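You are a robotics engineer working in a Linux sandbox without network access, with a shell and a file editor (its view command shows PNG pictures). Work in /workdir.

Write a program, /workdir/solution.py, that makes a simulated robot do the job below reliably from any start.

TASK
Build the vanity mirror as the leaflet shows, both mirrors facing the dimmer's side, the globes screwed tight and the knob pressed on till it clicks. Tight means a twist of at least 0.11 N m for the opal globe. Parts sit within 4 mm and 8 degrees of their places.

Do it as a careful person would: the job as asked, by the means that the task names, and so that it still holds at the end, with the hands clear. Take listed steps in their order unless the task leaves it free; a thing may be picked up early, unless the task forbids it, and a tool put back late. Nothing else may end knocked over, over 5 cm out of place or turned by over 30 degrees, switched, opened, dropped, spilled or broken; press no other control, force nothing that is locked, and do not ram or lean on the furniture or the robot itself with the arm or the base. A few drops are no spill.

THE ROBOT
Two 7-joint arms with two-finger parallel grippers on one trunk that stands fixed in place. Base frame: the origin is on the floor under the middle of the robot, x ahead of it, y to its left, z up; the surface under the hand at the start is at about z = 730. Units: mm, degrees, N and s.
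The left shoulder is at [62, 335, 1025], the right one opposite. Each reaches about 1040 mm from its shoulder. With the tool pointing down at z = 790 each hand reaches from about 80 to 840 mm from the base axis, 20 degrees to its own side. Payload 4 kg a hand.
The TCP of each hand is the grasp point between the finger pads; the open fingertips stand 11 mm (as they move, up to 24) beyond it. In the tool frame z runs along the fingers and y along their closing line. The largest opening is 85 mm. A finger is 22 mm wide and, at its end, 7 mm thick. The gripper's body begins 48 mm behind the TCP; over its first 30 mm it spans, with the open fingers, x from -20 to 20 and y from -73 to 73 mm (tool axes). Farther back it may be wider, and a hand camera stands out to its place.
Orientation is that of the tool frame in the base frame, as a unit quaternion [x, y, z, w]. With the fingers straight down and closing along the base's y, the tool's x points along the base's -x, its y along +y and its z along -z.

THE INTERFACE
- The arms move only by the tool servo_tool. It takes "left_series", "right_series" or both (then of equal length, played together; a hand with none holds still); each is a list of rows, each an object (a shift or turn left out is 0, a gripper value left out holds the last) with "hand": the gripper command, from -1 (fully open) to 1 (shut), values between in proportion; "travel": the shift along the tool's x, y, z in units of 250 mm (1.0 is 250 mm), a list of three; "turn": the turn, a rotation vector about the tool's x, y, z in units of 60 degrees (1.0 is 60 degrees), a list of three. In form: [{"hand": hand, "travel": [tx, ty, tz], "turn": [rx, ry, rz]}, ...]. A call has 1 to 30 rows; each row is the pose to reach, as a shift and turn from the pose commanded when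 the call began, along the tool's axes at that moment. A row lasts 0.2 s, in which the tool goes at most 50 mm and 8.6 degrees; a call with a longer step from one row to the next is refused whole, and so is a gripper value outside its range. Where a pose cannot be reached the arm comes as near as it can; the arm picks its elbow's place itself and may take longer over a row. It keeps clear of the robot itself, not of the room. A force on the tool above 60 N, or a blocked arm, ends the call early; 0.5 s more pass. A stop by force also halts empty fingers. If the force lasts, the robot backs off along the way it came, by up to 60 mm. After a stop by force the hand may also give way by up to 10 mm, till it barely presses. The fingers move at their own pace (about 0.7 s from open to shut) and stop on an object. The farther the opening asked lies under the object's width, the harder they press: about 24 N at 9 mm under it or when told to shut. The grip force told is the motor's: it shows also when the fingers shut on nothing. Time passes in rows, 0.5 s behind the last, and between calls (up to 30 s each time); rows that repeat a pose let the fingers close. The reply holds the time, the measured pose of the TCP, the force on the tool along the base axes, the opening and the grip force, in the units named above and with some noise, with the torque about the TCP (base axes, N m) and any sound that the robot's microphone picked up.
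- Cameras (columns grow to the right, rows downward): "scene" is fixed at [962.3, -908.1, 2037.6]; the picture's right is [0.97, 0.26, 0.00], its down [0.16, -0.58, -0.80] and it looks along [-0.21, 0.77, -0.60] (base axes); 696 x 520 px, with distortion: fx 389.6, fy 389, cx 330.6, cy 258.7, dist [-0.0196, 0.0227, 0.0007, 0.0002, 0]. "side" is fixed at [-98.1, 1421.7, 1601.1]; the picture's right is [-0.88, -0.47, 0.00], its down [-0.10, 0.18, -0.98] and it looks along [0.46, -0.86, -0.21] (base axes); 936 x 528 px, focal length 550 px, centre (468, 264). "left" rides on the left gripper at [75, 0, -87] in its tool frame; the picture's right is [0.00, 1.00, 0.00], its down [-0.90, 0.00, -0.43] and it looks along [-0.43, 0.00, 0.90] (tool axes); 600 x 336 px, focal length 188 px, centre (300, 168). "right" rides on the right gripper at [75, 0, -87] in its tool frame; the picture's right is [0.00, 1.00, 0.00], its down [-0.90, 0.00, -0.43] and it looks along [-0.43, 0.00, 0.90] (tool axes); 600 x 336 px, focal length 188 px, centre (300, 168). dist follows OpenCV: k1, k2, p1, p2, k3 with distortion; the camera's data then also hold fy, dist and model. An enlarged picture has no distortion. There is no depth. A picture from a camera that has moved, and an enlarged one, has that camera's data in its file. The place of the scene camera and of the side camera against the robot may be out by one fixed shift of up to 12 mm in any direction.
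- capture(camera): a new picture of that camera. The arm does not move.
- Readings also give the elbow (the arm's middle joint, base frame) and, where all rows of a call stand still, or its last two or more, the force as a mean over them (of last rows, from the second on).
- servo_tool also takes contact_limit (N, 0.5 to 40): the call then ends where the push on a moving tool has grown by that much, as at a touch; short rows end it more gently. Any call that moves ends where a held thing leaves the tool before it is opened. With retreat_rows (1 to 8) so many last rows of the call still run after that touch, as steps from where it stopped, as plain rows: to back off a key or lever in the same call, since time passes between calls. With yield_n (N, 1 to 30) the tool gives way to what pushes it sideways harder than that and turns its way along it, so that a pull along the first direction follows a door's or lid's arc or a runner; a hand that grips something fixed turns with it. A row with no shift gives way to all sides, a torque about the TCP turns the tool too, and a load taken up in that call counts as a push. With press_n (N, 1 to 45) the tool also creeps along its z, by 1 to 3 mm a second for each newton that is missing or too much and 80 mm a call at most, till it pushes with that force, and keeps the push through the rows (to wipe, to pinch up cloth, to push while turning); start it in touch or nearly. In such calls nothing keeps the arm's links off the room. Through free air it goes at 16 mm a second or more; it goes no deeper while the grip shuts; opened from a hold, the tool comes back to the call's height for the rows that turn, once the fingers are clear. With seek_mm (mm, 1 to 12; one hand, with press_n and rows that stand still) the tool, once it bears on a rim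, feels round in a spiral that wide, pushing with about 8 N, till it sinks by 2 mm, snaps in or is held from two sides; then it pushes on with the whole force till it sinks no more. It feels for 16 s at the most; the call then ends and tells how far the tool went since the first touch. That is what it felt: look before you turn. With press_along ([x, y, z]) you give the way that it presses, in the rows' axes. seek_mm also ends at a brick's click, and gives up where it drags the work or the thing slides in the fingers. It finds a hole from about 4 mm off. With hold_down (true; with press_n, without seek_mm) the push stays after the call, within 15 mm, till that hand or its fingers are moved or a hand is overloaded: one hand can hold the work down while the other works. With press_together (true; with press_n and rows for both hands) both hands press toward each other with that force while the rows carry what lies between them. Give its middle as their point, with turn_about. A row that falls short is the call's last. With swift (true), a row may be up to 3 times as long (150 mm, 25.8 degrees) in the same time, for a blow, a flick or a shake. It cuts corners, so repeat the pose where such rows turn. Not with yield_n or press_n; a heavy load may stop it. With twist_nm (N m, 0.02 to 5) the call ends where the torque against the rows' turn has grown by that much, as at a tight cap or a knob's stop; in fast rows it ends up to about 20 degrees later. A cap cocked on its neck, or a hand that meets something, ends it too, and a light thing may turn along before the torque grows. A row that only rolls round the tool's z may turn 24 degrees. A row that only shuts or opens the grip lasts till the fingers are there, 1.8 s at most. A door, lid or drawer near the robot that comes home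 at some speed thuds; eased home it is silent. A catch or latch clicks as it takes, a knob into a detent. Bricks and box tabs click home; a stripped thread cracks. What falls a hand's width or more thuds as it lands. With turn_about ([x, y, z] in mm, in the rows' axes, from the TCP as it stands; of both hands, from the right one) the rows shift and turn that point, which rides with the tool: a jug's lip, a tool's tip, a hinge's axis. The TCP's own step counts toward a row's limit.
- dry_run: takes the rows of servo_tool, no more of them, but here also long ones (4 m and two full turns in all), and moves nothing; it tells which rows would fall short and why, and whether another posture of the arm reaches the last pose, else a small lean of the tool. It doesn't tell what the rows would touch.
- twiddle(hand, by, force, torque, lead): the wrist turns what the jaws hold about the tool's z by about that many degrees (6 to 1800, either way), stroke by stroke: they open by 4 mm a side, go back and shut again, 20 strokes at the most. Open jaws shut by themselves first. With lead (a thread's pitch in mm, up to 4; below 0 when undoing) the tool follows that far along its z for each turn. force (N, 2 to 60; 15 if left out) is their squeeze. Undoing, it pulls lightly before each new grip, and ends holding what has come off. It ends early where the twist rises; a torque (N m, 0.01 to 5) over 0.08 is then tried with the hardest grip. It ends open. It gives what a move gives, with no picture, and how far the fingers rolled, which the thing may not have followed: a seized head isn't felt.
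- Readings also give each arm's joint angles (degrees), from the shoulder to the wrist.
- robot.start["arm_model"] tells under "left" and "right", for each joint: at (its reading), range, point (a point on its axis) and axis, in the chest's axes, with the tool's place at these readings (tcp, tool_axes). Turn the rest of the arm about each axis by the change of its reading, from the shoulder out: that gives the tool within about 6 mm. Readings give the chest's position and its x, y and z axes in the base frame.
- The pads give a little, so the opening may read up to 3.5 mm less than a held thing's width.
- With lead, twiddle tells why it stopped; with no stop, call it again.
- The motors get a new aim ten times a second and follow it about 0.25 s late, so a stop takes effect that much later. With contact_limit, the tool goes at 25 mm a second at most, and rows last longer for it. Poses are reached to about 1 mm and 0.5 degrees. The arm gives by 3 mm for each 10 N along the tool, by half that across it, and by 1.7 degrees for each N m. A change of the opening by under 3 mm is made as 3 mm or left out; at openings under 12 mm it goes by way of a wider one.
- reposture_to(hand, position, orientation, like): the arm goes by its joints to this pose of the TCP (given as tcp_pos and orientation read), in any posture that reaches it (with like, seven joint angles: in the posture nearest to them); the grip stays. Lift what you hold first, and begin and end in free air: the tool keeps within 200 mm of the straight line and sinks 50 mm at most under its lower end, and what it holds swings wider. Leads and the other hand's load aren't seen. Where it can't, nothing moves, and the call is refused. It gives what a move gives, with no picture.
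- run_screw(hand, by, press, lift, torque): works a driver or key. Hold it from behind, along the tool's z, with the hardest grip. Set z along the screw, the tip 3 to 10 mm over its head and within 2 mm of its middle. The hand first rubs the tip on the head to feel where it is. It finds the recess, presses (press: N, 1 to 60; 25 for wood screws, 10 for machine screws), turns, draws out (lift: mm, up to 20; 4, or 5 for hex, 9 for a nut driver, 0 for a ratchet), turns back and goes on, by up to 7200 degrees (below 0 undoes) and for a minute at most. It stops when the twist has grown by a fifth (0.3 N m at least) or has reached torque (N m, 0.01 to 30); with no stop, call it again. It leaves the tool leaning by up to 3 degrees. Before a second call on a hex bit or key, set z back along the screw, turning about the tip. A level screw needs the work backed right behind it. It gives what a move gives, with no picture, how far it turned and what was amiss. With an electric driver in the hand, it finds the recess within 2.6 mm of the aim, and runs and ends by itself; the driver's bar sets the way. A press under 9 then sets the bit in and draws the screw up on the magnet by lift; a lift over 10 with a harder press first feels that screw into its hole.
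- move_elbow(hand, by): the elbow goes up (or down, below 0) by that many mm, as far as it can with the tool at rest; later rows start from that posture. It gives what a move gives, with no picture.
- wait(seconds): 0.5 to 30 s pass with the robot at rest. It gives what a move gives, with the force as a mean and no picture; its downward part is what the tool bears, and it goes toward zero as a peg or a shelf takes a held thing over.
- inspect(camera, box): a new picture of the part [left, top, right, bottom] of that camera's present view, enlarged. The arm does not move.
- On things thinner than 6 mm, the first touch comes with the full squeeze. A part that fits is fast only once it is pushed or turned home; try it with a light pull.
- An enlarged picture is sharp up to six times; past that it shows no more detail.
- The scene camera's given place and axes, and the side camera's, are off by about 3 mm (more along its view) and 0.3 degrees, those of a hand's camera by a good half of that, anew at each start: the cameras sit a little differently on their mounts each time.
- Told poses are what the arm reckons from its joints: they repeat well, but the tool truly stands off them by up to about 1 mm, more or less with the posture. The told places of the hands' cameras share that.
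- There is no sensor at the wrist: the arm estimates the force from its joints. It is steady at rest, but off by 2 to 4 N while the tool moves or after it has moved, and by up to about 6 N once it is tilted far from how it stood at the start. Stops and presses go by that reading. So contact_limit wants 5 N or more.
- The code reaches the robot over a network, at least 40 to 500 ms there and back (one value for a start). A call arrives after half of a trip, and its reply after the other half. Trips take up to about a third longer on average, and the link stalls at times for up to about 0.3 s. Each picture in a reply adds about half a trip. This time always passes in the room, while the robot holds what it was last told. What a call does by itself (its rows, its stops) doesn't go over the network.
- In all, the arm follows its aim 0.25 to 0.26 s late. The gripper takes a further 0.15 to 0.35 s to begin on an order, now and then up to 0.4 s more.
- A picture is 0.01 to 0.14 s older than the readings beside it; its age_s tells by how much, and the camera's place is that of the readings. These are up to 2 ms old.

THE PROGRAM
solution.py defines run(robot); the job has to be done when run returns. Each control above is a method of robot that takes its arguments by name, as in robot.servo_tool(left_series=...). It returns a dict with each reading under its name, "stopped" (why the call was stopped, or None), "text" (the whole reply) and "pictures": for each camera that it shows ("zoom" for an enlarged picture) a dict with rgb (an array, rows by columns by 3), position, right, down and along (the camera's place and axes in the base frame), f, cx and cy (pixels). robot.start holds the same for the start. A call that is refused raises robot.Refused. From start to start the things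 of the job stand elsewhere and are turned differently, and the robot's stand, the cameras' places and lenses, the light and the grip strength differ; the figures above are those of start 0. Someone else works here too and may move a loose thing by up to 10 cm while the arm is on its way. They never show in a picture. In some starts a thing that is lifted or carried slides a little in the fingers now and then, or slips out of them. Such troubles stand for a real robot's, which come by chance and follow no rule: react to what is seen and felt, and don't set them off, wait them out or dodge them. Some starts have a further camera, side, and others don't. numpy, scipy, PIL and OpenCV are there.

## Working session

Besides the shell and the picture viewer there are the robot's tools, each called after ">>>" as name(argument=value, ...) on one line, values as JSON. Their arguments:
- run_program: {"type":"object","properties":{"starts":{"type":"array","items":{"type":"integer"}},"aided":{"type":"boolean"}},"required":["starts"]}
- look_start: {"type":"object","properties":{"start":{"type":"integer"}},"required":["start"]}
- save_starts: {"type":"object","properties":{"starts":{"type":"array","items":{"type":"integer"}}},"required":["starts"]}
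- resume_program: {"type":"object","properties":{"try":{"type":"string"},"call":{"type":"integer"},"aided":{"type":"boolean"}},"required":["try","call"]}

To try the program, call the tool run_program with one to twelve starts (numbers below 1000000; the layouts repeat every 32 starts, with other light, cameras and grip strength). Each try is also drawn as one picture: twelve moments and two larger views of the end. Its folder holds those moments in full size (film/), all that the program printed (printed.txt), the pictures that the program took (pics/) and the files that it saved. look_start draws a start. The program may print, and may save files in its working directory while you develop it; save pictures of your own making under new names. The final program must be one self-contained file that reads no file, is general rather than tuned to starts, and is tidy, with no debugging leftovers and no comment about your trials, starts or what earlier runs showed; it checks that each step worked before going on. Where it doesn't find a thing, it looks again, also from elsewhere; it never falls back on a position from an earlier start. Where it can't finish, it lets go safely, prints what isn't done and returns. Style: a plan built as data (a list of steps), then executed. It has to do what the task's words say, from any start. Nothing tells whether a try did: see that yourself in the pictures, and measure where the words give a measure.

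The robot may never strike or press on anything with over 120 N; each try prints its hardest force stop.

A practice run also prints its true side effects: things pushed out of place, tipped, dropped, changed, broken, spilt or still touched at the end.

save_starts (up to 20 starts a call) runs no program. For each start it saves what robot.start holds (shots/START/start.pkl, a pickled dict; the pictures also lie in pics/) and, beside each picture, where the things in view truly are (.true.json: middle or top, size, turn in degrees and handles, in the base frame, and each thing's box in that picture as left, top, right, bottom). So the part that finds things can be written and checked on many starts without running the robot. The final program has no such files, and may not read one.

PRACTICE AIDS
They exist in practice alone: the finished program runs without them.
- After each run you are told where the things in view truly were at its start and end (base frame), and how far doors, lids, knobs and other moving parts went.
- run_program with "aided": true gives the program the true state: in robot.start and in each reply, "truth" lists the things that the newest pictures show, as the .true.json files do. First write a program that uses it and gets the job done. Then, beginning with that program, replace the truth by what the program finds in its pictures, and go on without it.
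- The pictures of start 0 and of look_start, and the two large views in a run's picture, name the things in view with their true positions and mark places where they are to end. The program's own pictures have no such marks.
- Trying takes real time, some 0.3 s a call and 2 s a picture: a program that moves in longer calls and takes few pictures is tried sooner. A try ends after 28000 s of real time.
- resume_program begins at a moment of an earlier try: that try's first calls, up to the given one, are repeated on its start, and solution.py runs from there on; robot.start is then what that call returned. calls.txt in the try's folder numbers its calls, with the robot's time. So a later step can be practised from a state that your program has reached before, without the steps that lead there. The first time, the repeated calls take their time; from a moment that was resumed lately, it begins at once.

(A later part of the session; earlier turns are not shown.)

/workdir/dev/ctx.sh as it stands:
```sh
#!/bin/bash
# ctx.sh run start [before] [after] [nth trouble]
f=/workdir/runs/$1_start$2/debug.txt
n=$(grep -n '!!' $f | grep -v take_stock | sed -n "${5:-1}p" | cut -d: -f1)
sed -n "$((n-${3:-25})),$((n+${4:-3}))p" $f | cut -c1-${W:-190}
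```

>>> run_program(starts=[13,12,40,43,36,41,42,46], aided=true)

```text
start 13: the program ran to its end; ended at 356 s after 172 calls; force stops 0; side effects: none; picture: runs/026_start13/film.png
truly, at the start (base frame, mm): vanity mirror base middle [474.0, 150.0, 756.0], turned 15.0 degrees; grooved post middle [366.0, 448.0, 822.0], turned -91.0 degrees; grooved post middle [365.0, 378.0, 822.0], turned 179.0 degrees; mirror panel middle [521.0, 461.0, 804.0], turned -91.0 degrees; light bar middle [621.0, -201.0, 752.0], turned 30.0 degrees; round magnifier middle [312.0, -82.0, 777.0], turned -121.0 degrees; opal globe middle [412.0, -233.0, 750.0], turned -17.0 degrees; opal globe middle [287.0, 95.0, 750.0], turned 145.0 degrees; opal globe middle [372.0, -86.0, 750.0], turned 27.0 degrees; opal globe middle [300.0, -172.0, 750.0], turned 51.0 degrees; dimmer knob middle [325.0, 27.0, 745.0], turned -18.0 degrees; purple work mat middle [447.0, 182.0, 733.0], turned -91.0 degrees; vanity mirror leaflet middle [736.0, 180.0, 863.0], turned -90.0 degrees; oak globe rest middle [469.0, -108.0, 745.0], turned -91.0 degrees; oak magnifier rest middle [358.0, -137.0, 747.0], turned -91.0 degrees; oak post rest middle [365.0, 413.0, 748.0], turned -91.0 degrees
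truly, at the end (base frame, mm): vanity mirror base middle [474.0, 150.0, 756.0], turned 15.0 degrees; grooved post middle [366.0, 448.0, 822.0], turned -91.0 degrees; grooved post middle [365.0, 378.0, 822.0], turned 179.0 degrees; mirror panel middle [521.0, 461.0, 804.0], turned -91.0 degrees; light bar middle [621.0, -201.0, 752.0], turned 30.0 degrees; round magnifier middle [312.0, -82.0, 777.0], turned -121.0 degrees; opal globe middle [412.0, -233.0, 750.0], turned -17.0 degrees; opal globe middle [287.0, 95.0, 750.0], turned 145.0 degrees; opal globe middle [372.0, -86.0, 750.0], turned 27.0 degrees; opal globe middle [300.0, -172.0, 750.0], turned 51.0 degrees; dimmer knob middle [325.0, 27.0, 745.0], turned -18.0 degrees; oak post rest middle [365.0, 413.0, 748.0], turned -91.0 degrees; oak mirror rest middle [521.0, 461.0, 747.0], turned -91.0 degrees
measure the base: the right hand did not get through: it fell short
measure the base: the right hand did not get through: it fell short
measure the base: the right hand did not get through: it fell short
measure the base: the right hand did not get through: it fell short
measure the base: the right hand did not get through: it fell short
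Stopped: could not measure the base. Not done: measure the base; stand the first post in the base; stand the second post in the base; slide the mirror panel between the posts; lay the light bar on the posts; set globe 1 in its socket; screw globe 1 tight; set globe 2 in its socket; screw globe 2 tight; set globe 3 in its socket; screw globe 3 tight; set globe 4 in its socket; screw globe 4 tight; stand the magnifier in the base; set the knob on its shaft; press the knob on till it clicks; look the work over; take the hands away
real 166 cpu 20 views 38 rss 398

start 12: the program ran to its end; ended at 1236 s after 614 calls; force stops 0; side effects: none; picture: runs/026_start12/film.png
truly, at the start (base frame, mm): vanity mirror base middle [296.0, 47.0, 756.0], turned -92.0 degrees; grooved post middle [352.0, 355.0, 822.0], turned -90.0 degrees; grooved post middle [351.0, 285.0, 822.0], turned 180.0 degrees; mirror panel middle [507.0, 369.0, 804.0], turned -90.0 degrees; light bar middle [562.0, -282.0, 752.0], turned 94.0 degrees; round magnifier middle [529.0, -46.0, 777.0], turned 7.0 degrees; opal globe middle [336.0, -139.0, 750.0], turned 167.0 degrees; opal globe middle [541.0, -427.0, 744.0], turned 98.0 degrees; opal globe middle [466.0, -26.0, 750.0], turned 64.0 degrees; opal globe middle [670.0, -204.0, 744.0], turned 4.0 degrees; dimmer knob middle [303.0, -319.0, 745.0], turned -153.0 degrees; oak globe rest middle [459.0, -201.0, 745.0], turned -90.0 degrees; purple work mat middle [435.0, 89.0, 733.0], turned -90.0 degrees; oak magnifier rest middle [349.0, -230.0, 747.0], turned -90.0 degrees; vanity mirror leaflet middle [733.0, 99.0, 863.0], turned -91.0 degrees; oak post rest middle [351.0, 320.0, 748.0], turned -90.0 degrees
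truly, at the end (base frame, mm): vanity mirror base middle [296.0, 48.0, 756.0], turned -92.0 degrees; grooved post middle [315.0, -53.0, 825.0], turned 88.0 degrees; grooved post middle [321.0, 147.0, 825.0], turned -92.0 degrees; mirror panel middle [318.0, 48.0, 829.0], turned -92.0 degrees; light bar middle [318.0, 48.0, 910.0], turned -91.0 degrees; round magnifier middle [267.0, 104.0, 791.0], turned -92.0 degrees; opal globe middle [315.0, -57.0, 941.0], turned 47.0 degrees; opal globe middle [319.0, 83.0, 941.0], turned -35.0 degrees; opal globe middle [317.0, 13.0, 941.0], turned -53.0 degrees; opal globe middle [320.0, 153.0, 941.0], turned -52.0 degrees; dimmer knob middle [264.0, -6.0, 777.0], turned -63.0 degrees
press the knob on till it clicks: no hand gets at the knob
press the knob on till it clicks: no hand gets at the knob
press the knob on till it clicks: no hand gets at the knob
press the knob on till it clicks: no hand gets at the knob
press the knob on till it clicks: no hand gets at the knob
Stopped: could not press the knob on till it clicks. Not done: press the knob on till it clicks; look the work over; take the hands away
real 725 cpu 123 views 262 rss 399

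start 40: the program ran to its end; ended at 1571 s after 616 calls; force stops 0; side effects: none; picture: runs/026_start40/film.png
truly, at the start (base frame, mm): vanity mirror base middle [428.0, 103.0, 756.0], turned -174.0 degrees; grooved post middle [358.0, 355.0, 822.0], turned -89.0 degrees; grooved post middle [359.0, 285.0, 822.0], turned -179.0 degrees; mirror panel middle [513.0, 372.0, 804.0], turned -89.0 degrees; light bar middle [571.0, -197.0, 752.0], turned -89.0 degrees; round magnifier middle [676.0, -220.0, 737.0], turned -72.0 degrees; opal globe middle [360.0, -87.0, 750.0], turned -152.0 degrees; opal globe middle [354.0, -18.0, 750.0], turned 54.0 degrees; opal globe middle [587.0, -27.0, 750.0], turned 4.0 degrees; opal globe middle [432.0, -325.0, 750.0], turned 95.0 degrees; dimmer knob middle [424.0, -135.0, 745.0], turned -69.0 degrees; oak globe rest middle [476.0, -198.0, 745.0], turned -89.0 degrees; oak magnifier rest middle [367.0, -230.0, 747.0], turned -89.0 degrees; oak mirror rest middle [513.0, 372.0, 747.0], turned -89.0 degrees; oak post rest middle [358.0, 320.0, 748.0], turned -89.0 degrees; purple work mat middle [447.0, 91.0, 733.0], turned -89.0 degrees
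truly, at the end (base frame, mm): vanity mirror base middle [428.0, 104.0, 756.0], turned -174.0 degrees; grooved post middle [530.0, 93.0, 825.0], turned -174.0 degrees; grooved post middle [331.0, 71.0, 825.0], turned 6.0 degrees; mirror panel middle [431.0, 82.0, 829.0], turned -174.0 degrees; light bar middle [431.0, 82.0, 910.0], turned 6.0 degrees; round magnifier middle [480.0, 139.0, 791.0], turned -174.0 degrees; opal globe middle [536.0, 94.0, 941.0], turned -106.0 degrees; opal globe middle [466.0, 86.0, 941.0], turned -141.0 degrees; opal globe middle [397.0, 78.0, 941.0], turned -58.0 degrees; opal globe middle [327.0, 70.0, 941.0], turned -98.0 degrees; dimmer knob middle [370.0, 127.0, 775.0], turned 31.0 degrees
stand the magnifier in the base: the magnifier is no longer where it was
The vanity mirror is built.
real 801 cpu 111 views 258 rss 398

start 43: the program ran to its end; ended at 1263 s after 712 calls; force stops 0; side effects: none; picture: runs/026_start43/film.png
truly, at the start (base frame, mm): vanity mirror base middle [471.0, 85.0, 756.0], turned 82.0 degrees; grooved post middle [463.0, 334.0, 822.0], turned -91.0 degrees; grooved post middle [462.0, 264.0, 822.0], turned 179.0 degrees; mirror panel middle [619.0, 346.0, 804.0], turned -91.0 degrees; light bar middle [655.0, -225.0, 752.0], turned -91.0 degrees; round magnifier middle [371.0, -217.0, 777.0], turned -116.0 degrees; opal globe middle [725.0, -255.0, 744.0], turned -164.0 degrees; opal globe middle [385.0, -301.0, 750.0], turned 48.0 degrees; opal globe middle [689.0, -46.0, 750.0], turned 6.0 degrees; opal globe middle [512.0, -246.0, 750.0], turned 98.0 degrees; dimmer knob middle [369.0, -133.0, 745.0], turned 31.0 degrees; purple work mat middle [542.0, 67.0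, 733.0], turned -91.0 degrees; oak post rest middle [462.0, 299.0, 748.0], turned -91.0 degrees; oak mirror rest middle [619.0, 346.0, 747.0], turned -91.0 degrees; oak magnifier rest middle [449.0, -250.0, 747.0], turned -91.0 degrees; vanity mirror leaflet middle [841.0, 93.0, 863.0], turned -89.0 degrees
truly, at the end (base frame, mm): vanity mirror base middle [471.0, 86.0, 756.0], turned 82.0 degrees; grooved post middle [436.0, -11.0, 825.0], turned 82.0 degrees; grooved post middle [463.0, 188.0, 825.0], turned -98.0 degrees; mirror panel middle [450.0, 89.0, 829.0], turned 82.0 degrees; light bar middle [450.0, 89.0, 910.0], turned -97.0 degrees; round magnifier middle [494.0, 27.0, 791.0], turned 82.0 degrees; opal globe middle [454.0, 124.0, 941.0], turned 102.0 degrees; opal globe middle [445.0, 54.0, 941.0], turned 89.0 degrees; opal globe middle [436.0, -15.0, 941.0], turned -132.0 degrees; opal globe middle [463.0, 193.0, 941.0], turned 132.0 degrees; dimmer knob middle [508.0, 136.0, 775.0], turned 173.0 degrees
The vanity mirror is built.
real 761 cpu 127 views 328 rss 398

start 36: the program ran to its end; ended at 1231 s after 645 calls; force stops 0; side effects: none; picture: runs/026_start36/film.png
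truly, at the start (base frame, mm): vanity mirror base middle [343.0, -32.0, 756.0], turned -120.0 degrees; grooved post middle [313.0, 234.0, 822.0], turned -92.0 degrees; grooved post middle [310.0, 164.0, 822.0], turned 178.0 degrees; mirror panel middle [468.0, 243.0, 804.0], turned -92.0 degrees; light bar middle [519.0, -218.0, 752.0], turned 87.0 degrees; round magnifier middle [291.0, -466.0, 777.0], turned -166.0 degrees; opal globe middle [277.0, -279.0, 750.0], turned 161.0 degrees; opal globe middle [344.0, -223.0, 750.0], turned -113.0 degrees; opal globe middle [483.0, -420.0, 750.0], turned -177.0 degrees; opal globe middle [608.0, -283.0, 744.0], turned -45.0 degrees; dimmer knob middle [224.0, -199.0, 745.0], turned 60.0 degrees; purple work mat middle [388.0, -34.0, 733.0], turned -92.0 degrees; oak post rest middle [311.0, 199.0, 748.0], turned -92.0 degrees; oak globe rest middle [403.0, -325.0, 745.0], turned -92.0 degrees; vanity mirror leaflet middle [690.0, -20.0, 863.0], turned -90.0 degrees; oak magnifier rest middle [292.0, -351.0, 747.0], turned -92.0 degrees
truly, at the end (base frame, mm): vanity mirror base middle [343.0, -32.0, 756.0], turned -120.0 degrees; grooved post middle [312.0, -130.0, 825.0], turned 59.0 degrees; grooved post middle [413.0, 43.0, 825.0], turned -120.0 degrees; mirror panel middle [362.0, -43.0, 829.0], turned -120.0 degrees; light bar middle [362.0, -43.0, 910.0], turned -120.0 degrees; round magnifier middle [345.0, 30.0, 791.0], turned -121.0 degrees; opal globe middle [345.0, -74.0, 941.0], turned -68.0 degrees; opal globe middle [310.0, -134.0, 941.0], turned -64.0 degrees; opal globe middle [380.0, -13.0, 941.0], turned -52.0 degrees; opal globe middle [415.0, 48.0, 941.0], turned -102.0 degrees; dimmer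 knob middle [290.0, -65.0, 775.0], turned -66.0 degrees; oak magnifier rest middle [292.0, -351.0, 747.0], turned -92.0 degrees
The vanity mirror is built.
real 729 cpu 127 views 277 rss 399

start 41: the program ran to its end; ended at 1270 s after 593 calls; force stops 0; side effects: none; picture: runs/026_start41/film.png
truly, at the start (base frame, mm): vanity mirror base middle [558.0, 57.0, 756.0], turned -91.0 degrees; grooved post middle [453.0, 324.0, 822.0], turned -91.0 degrees; grooved post middle [452.0, 254.0, 822.0], turned 179.0 degrees; mirror panel middle [608.0, 336.0, 804.0], turned -91.0 degrees; light bar middle [705.0, -270.0, 752.0], turned 41.0 degrees; round magnifier middle [366.0, -47.0, 777.0], turned -17.0 degrees; opal globe middle [649.0, -77.0, 750.0], turned -132.0 degrees; opal globe middle [519.0, -188.0, 750.0], turned -58.0 degrees; opal globe middle [467.0, -361.0, 750.0], turned 17.0 degrees; opal globe middle [646.0, -129.0, 750.0], turned 47.0 degrees; dimmer knob middle [363.0, -108.0, 745.0], turned -166.0 degrees; oak magnifier rest middle [442.0, -261.0, 747.0], turned -91.0 degrees; oak globe rest middle [553.0, -233.0, 745.0], turned -91.0 degrees; oak post rest middle [453.0, 289.0, 748.0], turned -91.0 degrees; purple work mat middle [533.0, 57.0, 733.0], turned -91.0 degrees; oak mirror rest middle [608.0, 336.0, 747.0], turned -91.0 degrees
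truly, at the end (base frame, mm): vanity mirror base middle [558.0, 57.0, 756.0], turned -91.0 degrees; grooved post middle [578.0, -43.0, 825.0], turned 89.0 degrees; grooved post middle [582.0, 157.0, 825.0], turned -91.0 degrees; mirror panel middle [580.0, 57.0, 829.0], turned -91.0 degrees; light bar middle [580.0, 57.0, 910.0], turned -91.0 degrees; round magnifier middle [529.0, 113.0, 791.0], turned -91.0 degrees; opal globe middle [579.0, 22.0, 941.0], turned -72.0 degrees; opal globe middle [578.0, -48.0, 941.0], turned -129.0 degrees; opal globe middle [580.0, 92.0, 941.0], turned 148.0 degrees; opal globe middle [582.0, 162.0, 941.0], turned 147.0 degrees; dimmer knob middle [527.0, 3.0, 775.0], turned -92.0 degrees
The vanity mirror is built.
real 701 cpu 113 views 241 rss 399

start 42: the program ran to its end; ended at 1496 s after 673 calls; force stops 0; side effects: none; picture: runs/026_start42/film.png
truly, at the start (base frame, mm): vanity mirror base middle [466.0, 36.0, 756.0], turned 95.0 degrees; grooved post middle [349.0, 293.0, 822.0], turned -91.0 degrees; grooved post middle [348.0, 223.0, 822.0], turned 179.0 degrees; mirror panel middle [505.0, 306.0, 804.0], turned -91.0 degrees; light bar middle [543.0, -309.0, 752.0], turned -93.0 degrees; round magnifier middle [626.0, -325.0, 771.0], turned 122.0 degrees; opal globe middle [406.0, -163.0, 750.0], turned -75.0 degrees; opal globe middle [286.0, -217.0, 750.0], turned 44.0 degrees; opal globe middle [619.0, -254.0, 746.0], turned -125.0 degrees; opal globe middle [348.0, -402.0, 750.0], turned 74.0 degrees; dimmer knob middle [301.0, -77.0, 745.0], turned 96.0 degrees; oak globe rest middle [451.0, -263.0, 745.0], turned -91.0 degrees; oak magnifier rest middle [341.0, -292.0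, 747.0], turned -91.0 degrees; purple work mat middle [431.0, 27.0, 733.0], turned -91.0 degrees; oak post rest middle [349.0, 258.0, 748.0], turned -91.0 degrees; oak mirror rest middle [505.0, 306.0, 747.0], turned -91.0 degrees
truly, at the end (base frame, mm): vanity mirror base middle [466.0, 36.0, 756.0], turned 95.0 degrees; grooved post middle [435.0, 134.0, 825.0], turned -85.0 degrees; grooved post middle [452.0, -66.0, 825.0], turned 95.0 degrees; mirror panel middle [444.0, 35.0, 829.0], turned 95.0 degrees; light bar middle [443.0, 34.0, 910.0], turned -85.0 degrees; round magnifier middle [501.0, -17.0, 791.0], turned 95.0 degrees; opal globe middle [434.0, 139.0, 941.0], turned 122.0 degrees; opal globe middle [446.0, -1.0, 941.0], turned 77.0 degrees; opal globe middle [440.0, 69.0, 941.0], turned 126.0 degrees; opal globe middle [452.0, -71.0, 941.0], turned 178.0 degrees; dimmer knob middle [491.0, 93.0, 775.0], turned -141.0 degrees
set the knob on its shaft: the knob has slid too far in the fingers
The vanity mirror is built.
real 826 cpu 147 views 277 rss 401

start 46: the program ran to its end; ended at 1237 s after 653 calls; force stops 0; side effects: none; picture: runs/026_start46/film.png
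truly, at the start (base frame, mm): vanity mirror base middle [472.0, 120.0, 756.0], turned 173.0 degrees; grooved post middle [405.0, 332.0, 822.0], turned -90.0 degrees; grooved post middle [405.0, 262.0, 822.0], turned 180.0 degrees; mirror panel middle [561.0, 346.0, 804.0], turned -90.0 degrees; light bar middle [608.0, -332.0, 752.0], turned 98.0 degrees; round magnifier middle [450.0, -228.0, 777.0], turned 143.0 degrees; opal globe middle [394.0, -333.0, 750.0], turned -118.0 degrees; opal globe middle [497.0, -45.0, 750.0], turned -63.0 degrees; opal globe middle [375.0, -89.0, 750.0], turned -171.0 degrees; opal globe middle [419.0, -427.0, 744.0], turned -146.0 degrees; dimmer knob middle [359.0, -160.0, 745.0], turned -148.0 degrees; purple work mat middle [489.0, 66.0, 733.0], turned -90.0 degrees; oak magnifier rest middle [401.0, -253.0, 747.0], turned -90.0 degrees; vanity mirror leaflet middle [792.0, 53.0, 863.0], turned -92.0 degrees; oak globe rest middle [511.0, -224.0, 745.0], turned -90.0 degrees; oak post rest middle [405.0, 297.0, 748.0], turned -90.0 degrees
truly, at the end (base frame, mm): vanity mirror base middle [472.0, 121.0, 756.0], turned 173.0 degrees; grooved post middle [371.0, 111.0, 825.0], turned -7.0 degrees; grooved post middle [569.0, 87.0, 825.0], turned 173.0 degrees; mirror panel middle [470.0, 98.0, 829.0], turned 173.0 degrees; light bar middle [471.0, 99.0, 910.0], turned 173.0 degrees; round magnifier middle [531.0, 144.0, 791.0], turned 173.0 degrees; opal globe middle [436.0, 103.0, 941.0], turned -159.0 degrees; opal globe middle [575.0, 86.0, 941.0], turned -89.0 degrees; opal globe middle [505.0, 94.0, 941.0], turned -160.0 degrees; opal globe middle [366.0, 112.0, 941.0], turned -174.0 degrees; dimmer knob middle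 [421.0, 157.0, 775.0], turned 57.0 degrees
set globe 4 in its socket: the right hand did not get through: stopped in row 10 (right hand): the held thing left the tool; the commanded pose is now the measured one
The vanity mirror is built.
real 734 cpu 117 views 289 rss 400
```

```bash
cd /workdir; grep "SHORT\|FLIP" runs/026_start13/debug.txt | sed 's/np.float64//g' | cut -c1-520 | head -2; n=$(grep SHORT runs/026_start13/debug.txt | head -1 | awk '{print $5}'); awk -v n=$n '$1>n-8 && $1<=n+1' runs/026_start13/joints.txt | cut -c1-170; grep -c "SHORT" runs/026_start*/debug.txt;  W=170 dev/ctx.sh 026 40 8 3 1;  W=170 dev/ctx.sh 026 42 8 1 1
```

```text
146   SHORT right call 72 158/59 goal 496.7,136.7,945.2 y150.0 t180.0 j0 [168.2, -17.9, 137.9, 99.2, 7.4, 62.3, 7.2] j [175.3, -54.1, 93.6, 84.0, 54.1, 86.2, 13.1] model [(679.0), (84.0), (-103.0), array([ 283.,  -91., 1290.])] elbow [397.2, -346.0, 1275.8] time_s: 146.1 left_tcp_pos: [329.0, 600.4, 1099.9] left_orientation: [-0.069, 0.982, -0.168, 0.043] left_contact_force: [0.2, -0.5, 0.0] left_wrist_torque: [0.05, 0.09, -0.21] left_gripper_width: 85.2 left_grasp_force: 0.1 left_joint angles: [-42.7, 17.8, 21.5, 
196   SHORT right call 95 159/26 goal 496.7,136.7,945.2 y150.0 t180.0 j0 [144.9, -8.4, 135.8, 105.8, -3.9, 64.7, 65.2] j [175.2, -54.7, 93.0, 83.8, 54.6, 86.9, 45.9] model [(679.0), (84.0), (-103.0), array([ 283.,  -91., 1290.])] elbow [400.0, -345.9, 1273.0] time_s: 195.9 left_tcp_pos: [329.4, 600.4, 1099.7] left_orientation: [-0.065, 0.983, -0.168, 0.044] left_contact_force: [1.2, -0.9, -1.5] left_wrist_torque: [0.01, -0.17, -0.29] left_gripper_width: 85.2 left_grasp_force: 0.0 left_joint angles: [-41.2, 18.0, 23
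65 move_elbow left [12.2, 34.1, 16.8, 86.3, -31.0, 77.6, -45.6] model 543 74 -53 eoff 37 501.6,198.9,938.9 y60.0 t154.9
66 servo_tool left [0.0, 17.9, 39.5, 95.8, -25.5, 86.3, -84.5] model 504 82 -96 eoff 59 406.0,422.4,1028.6 y131.3 t159.5
67 servo_tool left [-21.0, 22.9, 56.3, 80.2, -29.7, 103.7, -112.9] model 572 96 -130 eoff 97 328.6,600.7,1099.9 y-171.2 t159.9
68 move_elbow left [-42.8, 17.8, 21.4, 79.5, -20.4, 98.3, -124.3] model 572 96 -130 eoff 28 328.9,600.5,1100.0 y-171.5 t160.0
69 servo_tool right [97.4, -3.0, 113.7, 106.7, -10.8, 72.5, -50.8] model 455 73 50 eoff 9 386.2,-350.0,1047.7 y-69.7 t166.9
70 servo_tool right [151.1, -30.9, 103.9, 99.5, 28.3, 67.9, -14.1] model 489 63 -18 eoff 167 434.9,-132.7,1002.2 y38.6 t172.7
71 move_elbow right [168.2, -17.9, 137.9, 99.2, 7.4, 62.3, 7.2] model 488 62 -18 eoff 60 435.0,-133.1,1002.0 y38.5 t172.6
72 servo_tool right [175.3, -54.1, 93.6, 84.0, 54.1, 86.2, 13.1] model 558 66 -56 eoff 252 462.3,-14.3,976.3 y91.4 t175.7
73 move_elbow right [175.3, -53.4, 94.8, 83.9, 53.2, 85.5, 13.7] model 558 66 -56 eoff 247 462.3,-14.5,976.6 y91.3 t175.7
runs/026_start12/debug.txt:0
runs/026_start13/debug.txt:5
runs/026_start36/debug.txt:1
runs/026_start40/debug.txt:1
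runs/026_start41/debug.txt:1
runs/026_start42/debug.txt:2
runs/026_start43/debug.txt:1
runs/026_start46/debug.txt:1
1242 close_views (call 453) magnifier
1263     best#785+3 v190+2 magnifier s634 e0.89 m0.50 q0.84 691.1,-216.5,737.1 y107.7 t91.4 mv 2.4/1.8 T 0.9,-1.0,0.5 y-72 t92
1263     best#788+2 v190+2 magnifier s909 e0.90 m0.98 q0.85 691.0,-216.4,737.8 y-72.3 t91.4 mv 0.7/179.9 T 0.7,-0.9,1.1 y-72 t92
1263     best#790+4 v190+2 magnifier s906 e0.90 m0.96 q0.85 690.9,-216.4,737.2 y-72.5 t92.0 mv 2.2/180.0 T 0.6,-0.9,0.7 y-72 t92
1263   plan magnifier [ 677. -221.  738.] cost 186.9 cpu 1.3 right STOP 318.5,-101.1,741.4 y135.0 t92.0 lean 14 tilt 101
1263 pick_up (call 461) magnifier 
1280     fit#794 v192+1 magnifier s478 e0.91 m0.95 q0.88 690.7,-216.5,737.2 y-72.1 t91.9 mv 0.3/0.4 T 0.4,-1.2,0.7 y-72 t92
1285     fit#795 v193+1 magnifier s465 e0.00 m0.02 q0.00 690.7,-216.5,737.2 y-72.1 t91.9 mv 0.0/0.0 T -60.6,90.8,0.7 y5 t92
1285 !! pick_up: Trouble the magnifier is no longer where it was
1285 !! build_in: Trouble the magnifier is no longer where it was
1285 recover (call 470)
1289 build_in (call 471) magnifier  
1334 sight (call 585) right 
1334     best#973+5 v240+3 knob s250 e0.86 m0.50 q0.77 493.5,95.4,787.0 y-24.7 t0.8 mv 1.0/1.0 T -0.6,1.3,0.0 y-46 t5
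1334     fit#978 v240+3 knob s250 e0.83 m0.50 q0.74 493.1,95.7,786.5 y-24.5 t0.8 mv 0.7/0.8 T -0.9,1.6,-0.5 y-46 t5
1334     fit#978 v240+3 base s2920 e0.72 m0.75 q0.65 465.2,37.0,766.4 y95.0 t0.1 mv 0.4/0.1 T -0.8,1.0,0.9 y95 t0
1336 sight (call 589) right 
1336     best#979+5 v243+3 knob s250 e0.87 m0.50 q0.78 492.8,95.2,790.1 y-24.3 t0.9 mv 1.0/0.7 T -1.2,1.1,0.1 y-46 t5
1336     fit#984 v243+3 knob s251 e0.85 m0.50 q0.76 492.4,95.6,789.5 y-24.5 t1.1 mv 0.8/0.9 T -1.6,1.4,-0.5 y-46 t5
1336     fit#984 v243+3 base s2935 e0.79 m0.79 q0.74 465.1,37.0,766.3 y95.0 t0.1 mv 0.3/0.1 T -0.9,1.1,0.8 y95 t0
1336 !! put_down: Trouble the knob has slid too far in the fingers
1336 !! build_in: Trouble the knob has slid too far in the fingers
```

```bash
cd /workdir; ls; ls src dev; wc -l src/*.py; cat dev/build.sh; ls runs | tail -20
```

```text
dev
pics
runs
shots
solution.py
src
start0
dev:
bench_find.py
build.sh
collect.py
ctx.sh
debug.py
ed.py
ex1.py
ex2.py
ex3.py
ex4.py
exlib.py
lay.py
mont.py
off.py
rect.py
sim.py
truth.py
upto.py
wof.py

src:
a_geometry.py
b_shapes.py
c_pictures.py
d_fitting.py
e_arm.py
f_planning.py
g_crew.py
h_finding.py
i_grasping.py
j_watch.py
k_job.py
   118 src/a_geometry.py
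   149 src/b_shapes.py
   108 src/c_pictures.py
   221 src/d_fitting.py
   222 src/e_arm.py
   187 src/f_planning.py
    52 src/g_crew.py
   166 src/h_finding.py
   223 src/i_grasping.py
   226 src/j_watch.py
   389 src/k_job.py
  2061 total
#!/bin/bash
# build.sh [final]
cd /workdir
if [ "$1" = final ]; then cat src/*.py > solution.py; else cat src/*.py dev/debug.py "$@" > solution.py; fi
python -m pyflakes solution.py 2>/dev/null | head; python -c "import ast;ast.parse(open('solution.py').read())"; wc -l solution.py
021_start8
022_start11
022_start12
022_start13
022_start14
022_start15
022_start32
022_start37
022_start8
023_start11
024_start11
025_start11
026_start12
026_start13
026_start36
026_start40
026_start41
026_start42
026_start43
026_start46
```

```bash
cd /workdir; cat src/e_arm.py
```

```text
# ---------------------------------------------------------------- arms

class Link:
    """The robot's controls, remembering the newest readings and the sounds heard."""

    def __init__(self, robot):
        self.robot, self.readings, self.sounds = robot, robot.start, []

    def call(self, control, **arguments):
        try:
            reply = getattr(self.robot, control)(**arguments)
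        except self.robot.Refused as refusal:
            raise Trouble(f"{control} was refused: {refusal}") from refusal
        if "left_tcp_pos" in reply:
            self.readings = reply
        if reply.get("heard"):
            self.sounds.append(str(reply["heard"]))
        return reply


def tool_axes(lean, yaw):
    """The tool turned about the vertical and then leaned from straight down by a rotation vector."""
    return rotation(lean) @ rotation(Z * yaw) @ HAND_DOWN


class Arm:
    STEP_MM, STEP_DEGREES, ROWS = 42.0, 8.0, 20
    FULL_OPENING = 85.2

    def __init__(self, link, side):
        self.link, self.side = link, side
        start = link.robot.start
        model = start["arm_model"][side]
        joints = np.array(model["point"], float)
        shoulder = np.array([joints[0, 0], joints[0, 1], joints[1, 2]])
        self.shoulder = np.array(start["chest position"]) + shoulder @ np.array(start["chest axes"])
        self.upper, self.fore = norm(joints[3] - shoulder), norm(joints[5] - joints[3])
        self.hand = norm(model["tcp"] - joints[5])
        self.roll_sign = np.sign(np.dot(model["axis"][6], model["tool_axes"][2]))
        self.outward = np.sign(self.shoulder[1])
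        self.aim, self.trust = self.pose, 3
        self.asked = self.opening
        self.camera = Camera(link, side)
        self.load = self.in_hand = self.as_gripped = None

    def reading(self, name):
        return self.link.readings[f"{self.side}_{name}"]

    @property
    def pose(self):
        return frame(self.reading("tcp_pos"), Rotation.from_quat(self.reading("orientation")).as_matrix())

    @property
    def opening(self):
        return float(np.clip(self.reading("gripper_width"), 0.0, self.FULL_OPENING))

    @property
    def roll(self):
        return self.roll_sign * self.reading("joint angles")[6]

    def holds(self):
        return self.opening > HANDLING[self.load.shape].width - 4.5

    def boxes(self, fingers_only):
        """The corners, in the tool frame, of boxes round the fingers and palm, or round all up to the elbow."""
        boxes = hand_boxes(self.opening)
        corners = [block(*box.T) * (1, side, 1) for box in (boxes[:5] if fingers_only else boxes) for side in (1, -1)]
        if not fingers_only:
            cube = block(*[(-45, 45)] * 3)
            corners.append(np.vstack([cube - Z * self.hand, cube + local(self.pose, np.array(self.reading("elbow")))]))
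        return corners

    def posture(self, poses):
        """Shoulder-to-wrist distance, wrist bend, wrist roll, elbow and wrist, with the elbow up."""
        along = poses[..., :3, 2]
        wrist = poses[..., :3, 3] - self.hand * along
        span = norm(wrist - self.shoulder, axis=-1, keepdims=True)
        line = (wrist - self.shoulder) / span
        ahead = np.minimum((self.upper ** 2 - self.fore ** 2 + span ** 2) / (2 * span), self.upper)
        elbow = self.shoulder + ahead * line + np.sqrt(self.upper ** 2 - ahead ** 2) * unit(Z - line[..., 2:] * line)
        forearm = unit(wrist - elbow)
        roll = np.degrees(np.arctan2(-np.sum(forearm * poses[..., :3, 1], axis=-1),
                                     np.sum(forearm * poses[..., :3, 0], axis=-1)))
        return span[..., 0], angle(forearm, along), roll, elbow, wrist

    def comfort(self, poses, any_roll=False):
        """Roughly the degrees left to the nearest joint limit or singular posture; below 0 is out of reach."""
        span, bend, roll, elbow, wrist = self.posture(poses)
        twist = angle(np.cross(wrist - elbow, self.shoulder - elbow), np.cross(wrist - elbow, poses[..., :3, 2]))
        margins = [(self.upper + self.fore - 6 - span) / 2, (span - 290) / 2, 110 - bend, bend - 22, 120 - twist,
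                   (wrist[..., 0] - 170) / 2, (norm((wrist - self.shoulder)[..., :2], axis=-1) - 190) / 2,
                   (self.outward * wrist[..., 1] + 380) / 8, (self.outward * poses[..., 1, 3] + 360) / 8]
        return np.min(margins if any_roll else margins + [165 - np.abs(roll)], axis=0)

    def reach_gap(self, poses):
        """The level shift toward the shoulder that brings each pose within reach."""
        offset = self.posture(poses)[4] - self.shoulder
        limit = np.sqrt(np.maximum((self.upper + self.fore - 20) ** 2 - offset[..., 2:] ** 2, 0.0))
        return -unit(offset * (1, 1, 0)) * np.maximum(norm(offset[..., :2], axis=-1, keepdims=True) - limit, 0.0)

    def state(self, pose, near_roll=0.0):
        """A pose as position, lean and wrist roll; a straight line between two of these keeps the roll in its range."""
        return np.array([*pose[:3, 3], *swing(-Z, pose[:3, 2])[:2], near_roll + wrap(self.posture(pose)[2] - near_roll)])

    def poses(self, states):
        flat = states.reshape(-1, 6)
        poses = np.tile(np.eye(4), (len(flat), 1, 1))
        poses[:, :3, :3] = Rotation.from_rotvec(flat[:, 3:] * (1, 1, 0), degrees=True).as_matrix() @ HAND_DOWN
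        poses[:, :3, 3] = flat[:, :3]
        rolls = flat[:, 5] - self.posture(poses)[2]
        poses[:, :3, :3] = poses[:, :3, :3] @ Rotation.from_rotvec(rolls[:, None] * Z, degrees=True).as_matrix()
        return poses.reshape(*states.shape[:-1], 4, 4)

    def strides(self, poses):
        """How many rows it takes from each pose of a series to the next."""
        before, after = poses[..., :-1, :3, :], poses[..., 1:, :3, :]
        turn = np.degrees(np.arccos(np.clip((np.sum(before[..., :3] * after[..., :3], axis=(-1, -2)) - 1) / 2, -1, 1)))
        return np.maximum(norm(after[..., 3] - before[..., 3], axis=-1) / self.STEP_MM, turn / self.STEP_DEGREES)

    def path(self, states):
        """Row poses along straight legs through the states."""
        shares, rows = np.linspace(0, 1, 40), []
        for a, b in zip(states, states[1:]):
            progress = np.cumsum([0, *self.strides(self.poses(a + shares[:, None] * (b - a)))])
            marks = np.linspace(0, progress[-1], int(progress[-1] + 0.999) + 1)[1:]
            rows += [a + share * (b - a) for share in np.interp(marks, progress, shares)]
        return self.poses(np.array(rows or states[-1:]))

    def rows(self, poses):
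        grip = float(np.clip(1 - 2 * self.asked / self.FULL_OPENING, -1, 1))
        steps = [inv(self.aim) @ pose for pose in poses]
        return {f"{self.side}_series": [{"hand": grip, "travel": (step[:3, 3] / 250).tolist(),
                                         "turn": (rotation_vector(step[:3, :3]) / 60).tolist()} for step in steps]}

    def send(self, poses, **options):
        """Plays rows and keeps track of the commanded pose, which a stop or a press leaves uncertain."""
        reply = self.link.call("servo_tool", **self.rows(poses), **options)
        self.aim = poses[-1]
        distance, turn = apart(self.aim, self.pose)
        if reply["stopped"] or "press_n" in options or distance > 3 or turn > 2:
            self.forget_aim()
        elif self.trust < 3 and not options:
            self.trust += 1
            error = inv(self.aim) @ self.pose
            self.aim = self.aim @ frame(error[:3, 3] / self.trust, rotation(rotation_vector(error[:3, :3]) / self.trust))
        return reply

    def forget_aim(self):
        self.aim, self.trust = self.pose, 0

    def follow(self, poses):
        """Moves through free air and checks that the tool got there."""
        for first in range(0, len(poses), self.ROWS):
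            rows = list(poses[first:first + self.ROWS])
            if norm(rows[0][:3, 3] - self.aim[:3, 3]) > 48 or apart(rows[0], self.aim)[1] > 8.4:
                rows = self.line(rows[0]) + rows[1:]
            unsure = self.trust == 0
            reply = self.send(rows[:30])
            distance, turn = apart(rows[-1], self.pose)
            if reply["stopped"] or distance > (30 if unsure else 12) or turn > 8:
                raise Trouble(f"the {self.side} hand did not get through: {reply['stopped'] or 'it fell short'}")

    def raise_elbow(self):
        """Left to itself the elbow sags sideways, until the shoulder's joints run into their stops."""
        if norm(self.reading("elbow") - self.posture(self.pose)[3]) > 60:
            with suppress(Trouble):
                self.link.call("move_elbow", hand=self.side, by=200)

    def rise(self, height):
        raised = shifted(self.aim, Z * max(height - self.aim[2, 3], 0))
        self.move(shifted(raised, self.reach_gap(raised)), 15)

    def unwind(self, pose):
        """Where the wrist has folded over to its other side, the arm rises and goes to the pose in the usual posture."""
        joints = self.reading("joint angles")
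        if joints[5] < 0 or abs(joints[4]) > 140:
            with suppress(Trouble):
                self.rise(1080)
            like = [self.outward * 45.0, 20.0, 0.0, 80.0, 0.0, 75.0, self.roll_sign * float(self.posture(pose)[2])]
            self.link.call("reposture_to", hand=self.side, position=pose[:3, 3].tolist(),
                           orientation=Rotation.from_matrix(pose[:3, :3]).as_quat().tolist(), like=like)
            self.forget_aim()

    def travel(self, poses):
        """Follows a long way in stages, keeping the elbow up."""
        for stage in np.array_split(poses, len(poses) // 16 + 1):
            self.raise_elbow()
            self.follow(stage)
        self.raise_elbow()

    def line(self, goal, step=STEP_MM):
        shift, turn = goal[:3, 3] - self.aim[:3, 3], rotation_vector(goal[:3, :3] @ self.aim[:3, :3].T)
        count = int(max(norm(shift) / step, norm(turn) / min(self.STEP_DEGREES, step / 2))) + 1
        return [frame(self.aim[:3, 3] + t * shift, rotation(t * turn) @ self.aim[:3, :3])
                for t in np.arange(1, count + 1) / count]

    def move(self, goal, step=STEP_MM):
        self.follow(self.line(goal, step))

    def feel(self, goal, limit=6.0, step=2.5):
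        """Moves in a line until the tool is there or touches something; tells whether it touched."""
        poses = self.line(goal, step)
        return any(self.send(poses[first:first + 30], contact_limit=limit)["stopped"]
                   for first in range(0, len(poses), 30))

    def press_down(self, force, rows=8, **options):
        return self.send([self.aim] * rows, press_n=force, press_along=(-Z @ self.aim[:3, :3]).tolist(), **options)

    def twiddle(self, by, **options):
        reply = self.link.call("twiddle", hand=self.side, by=by, **options)
        self.asked = self.opening
        self.forget_aim()
        return reply

    def fingers(self, opening):
        if abs(opening - self.asked) > 1:
            self.asked = opening
            trust = self.trust
            self.send([self.aim])
            self.trust = min(trust, self.trust)
```

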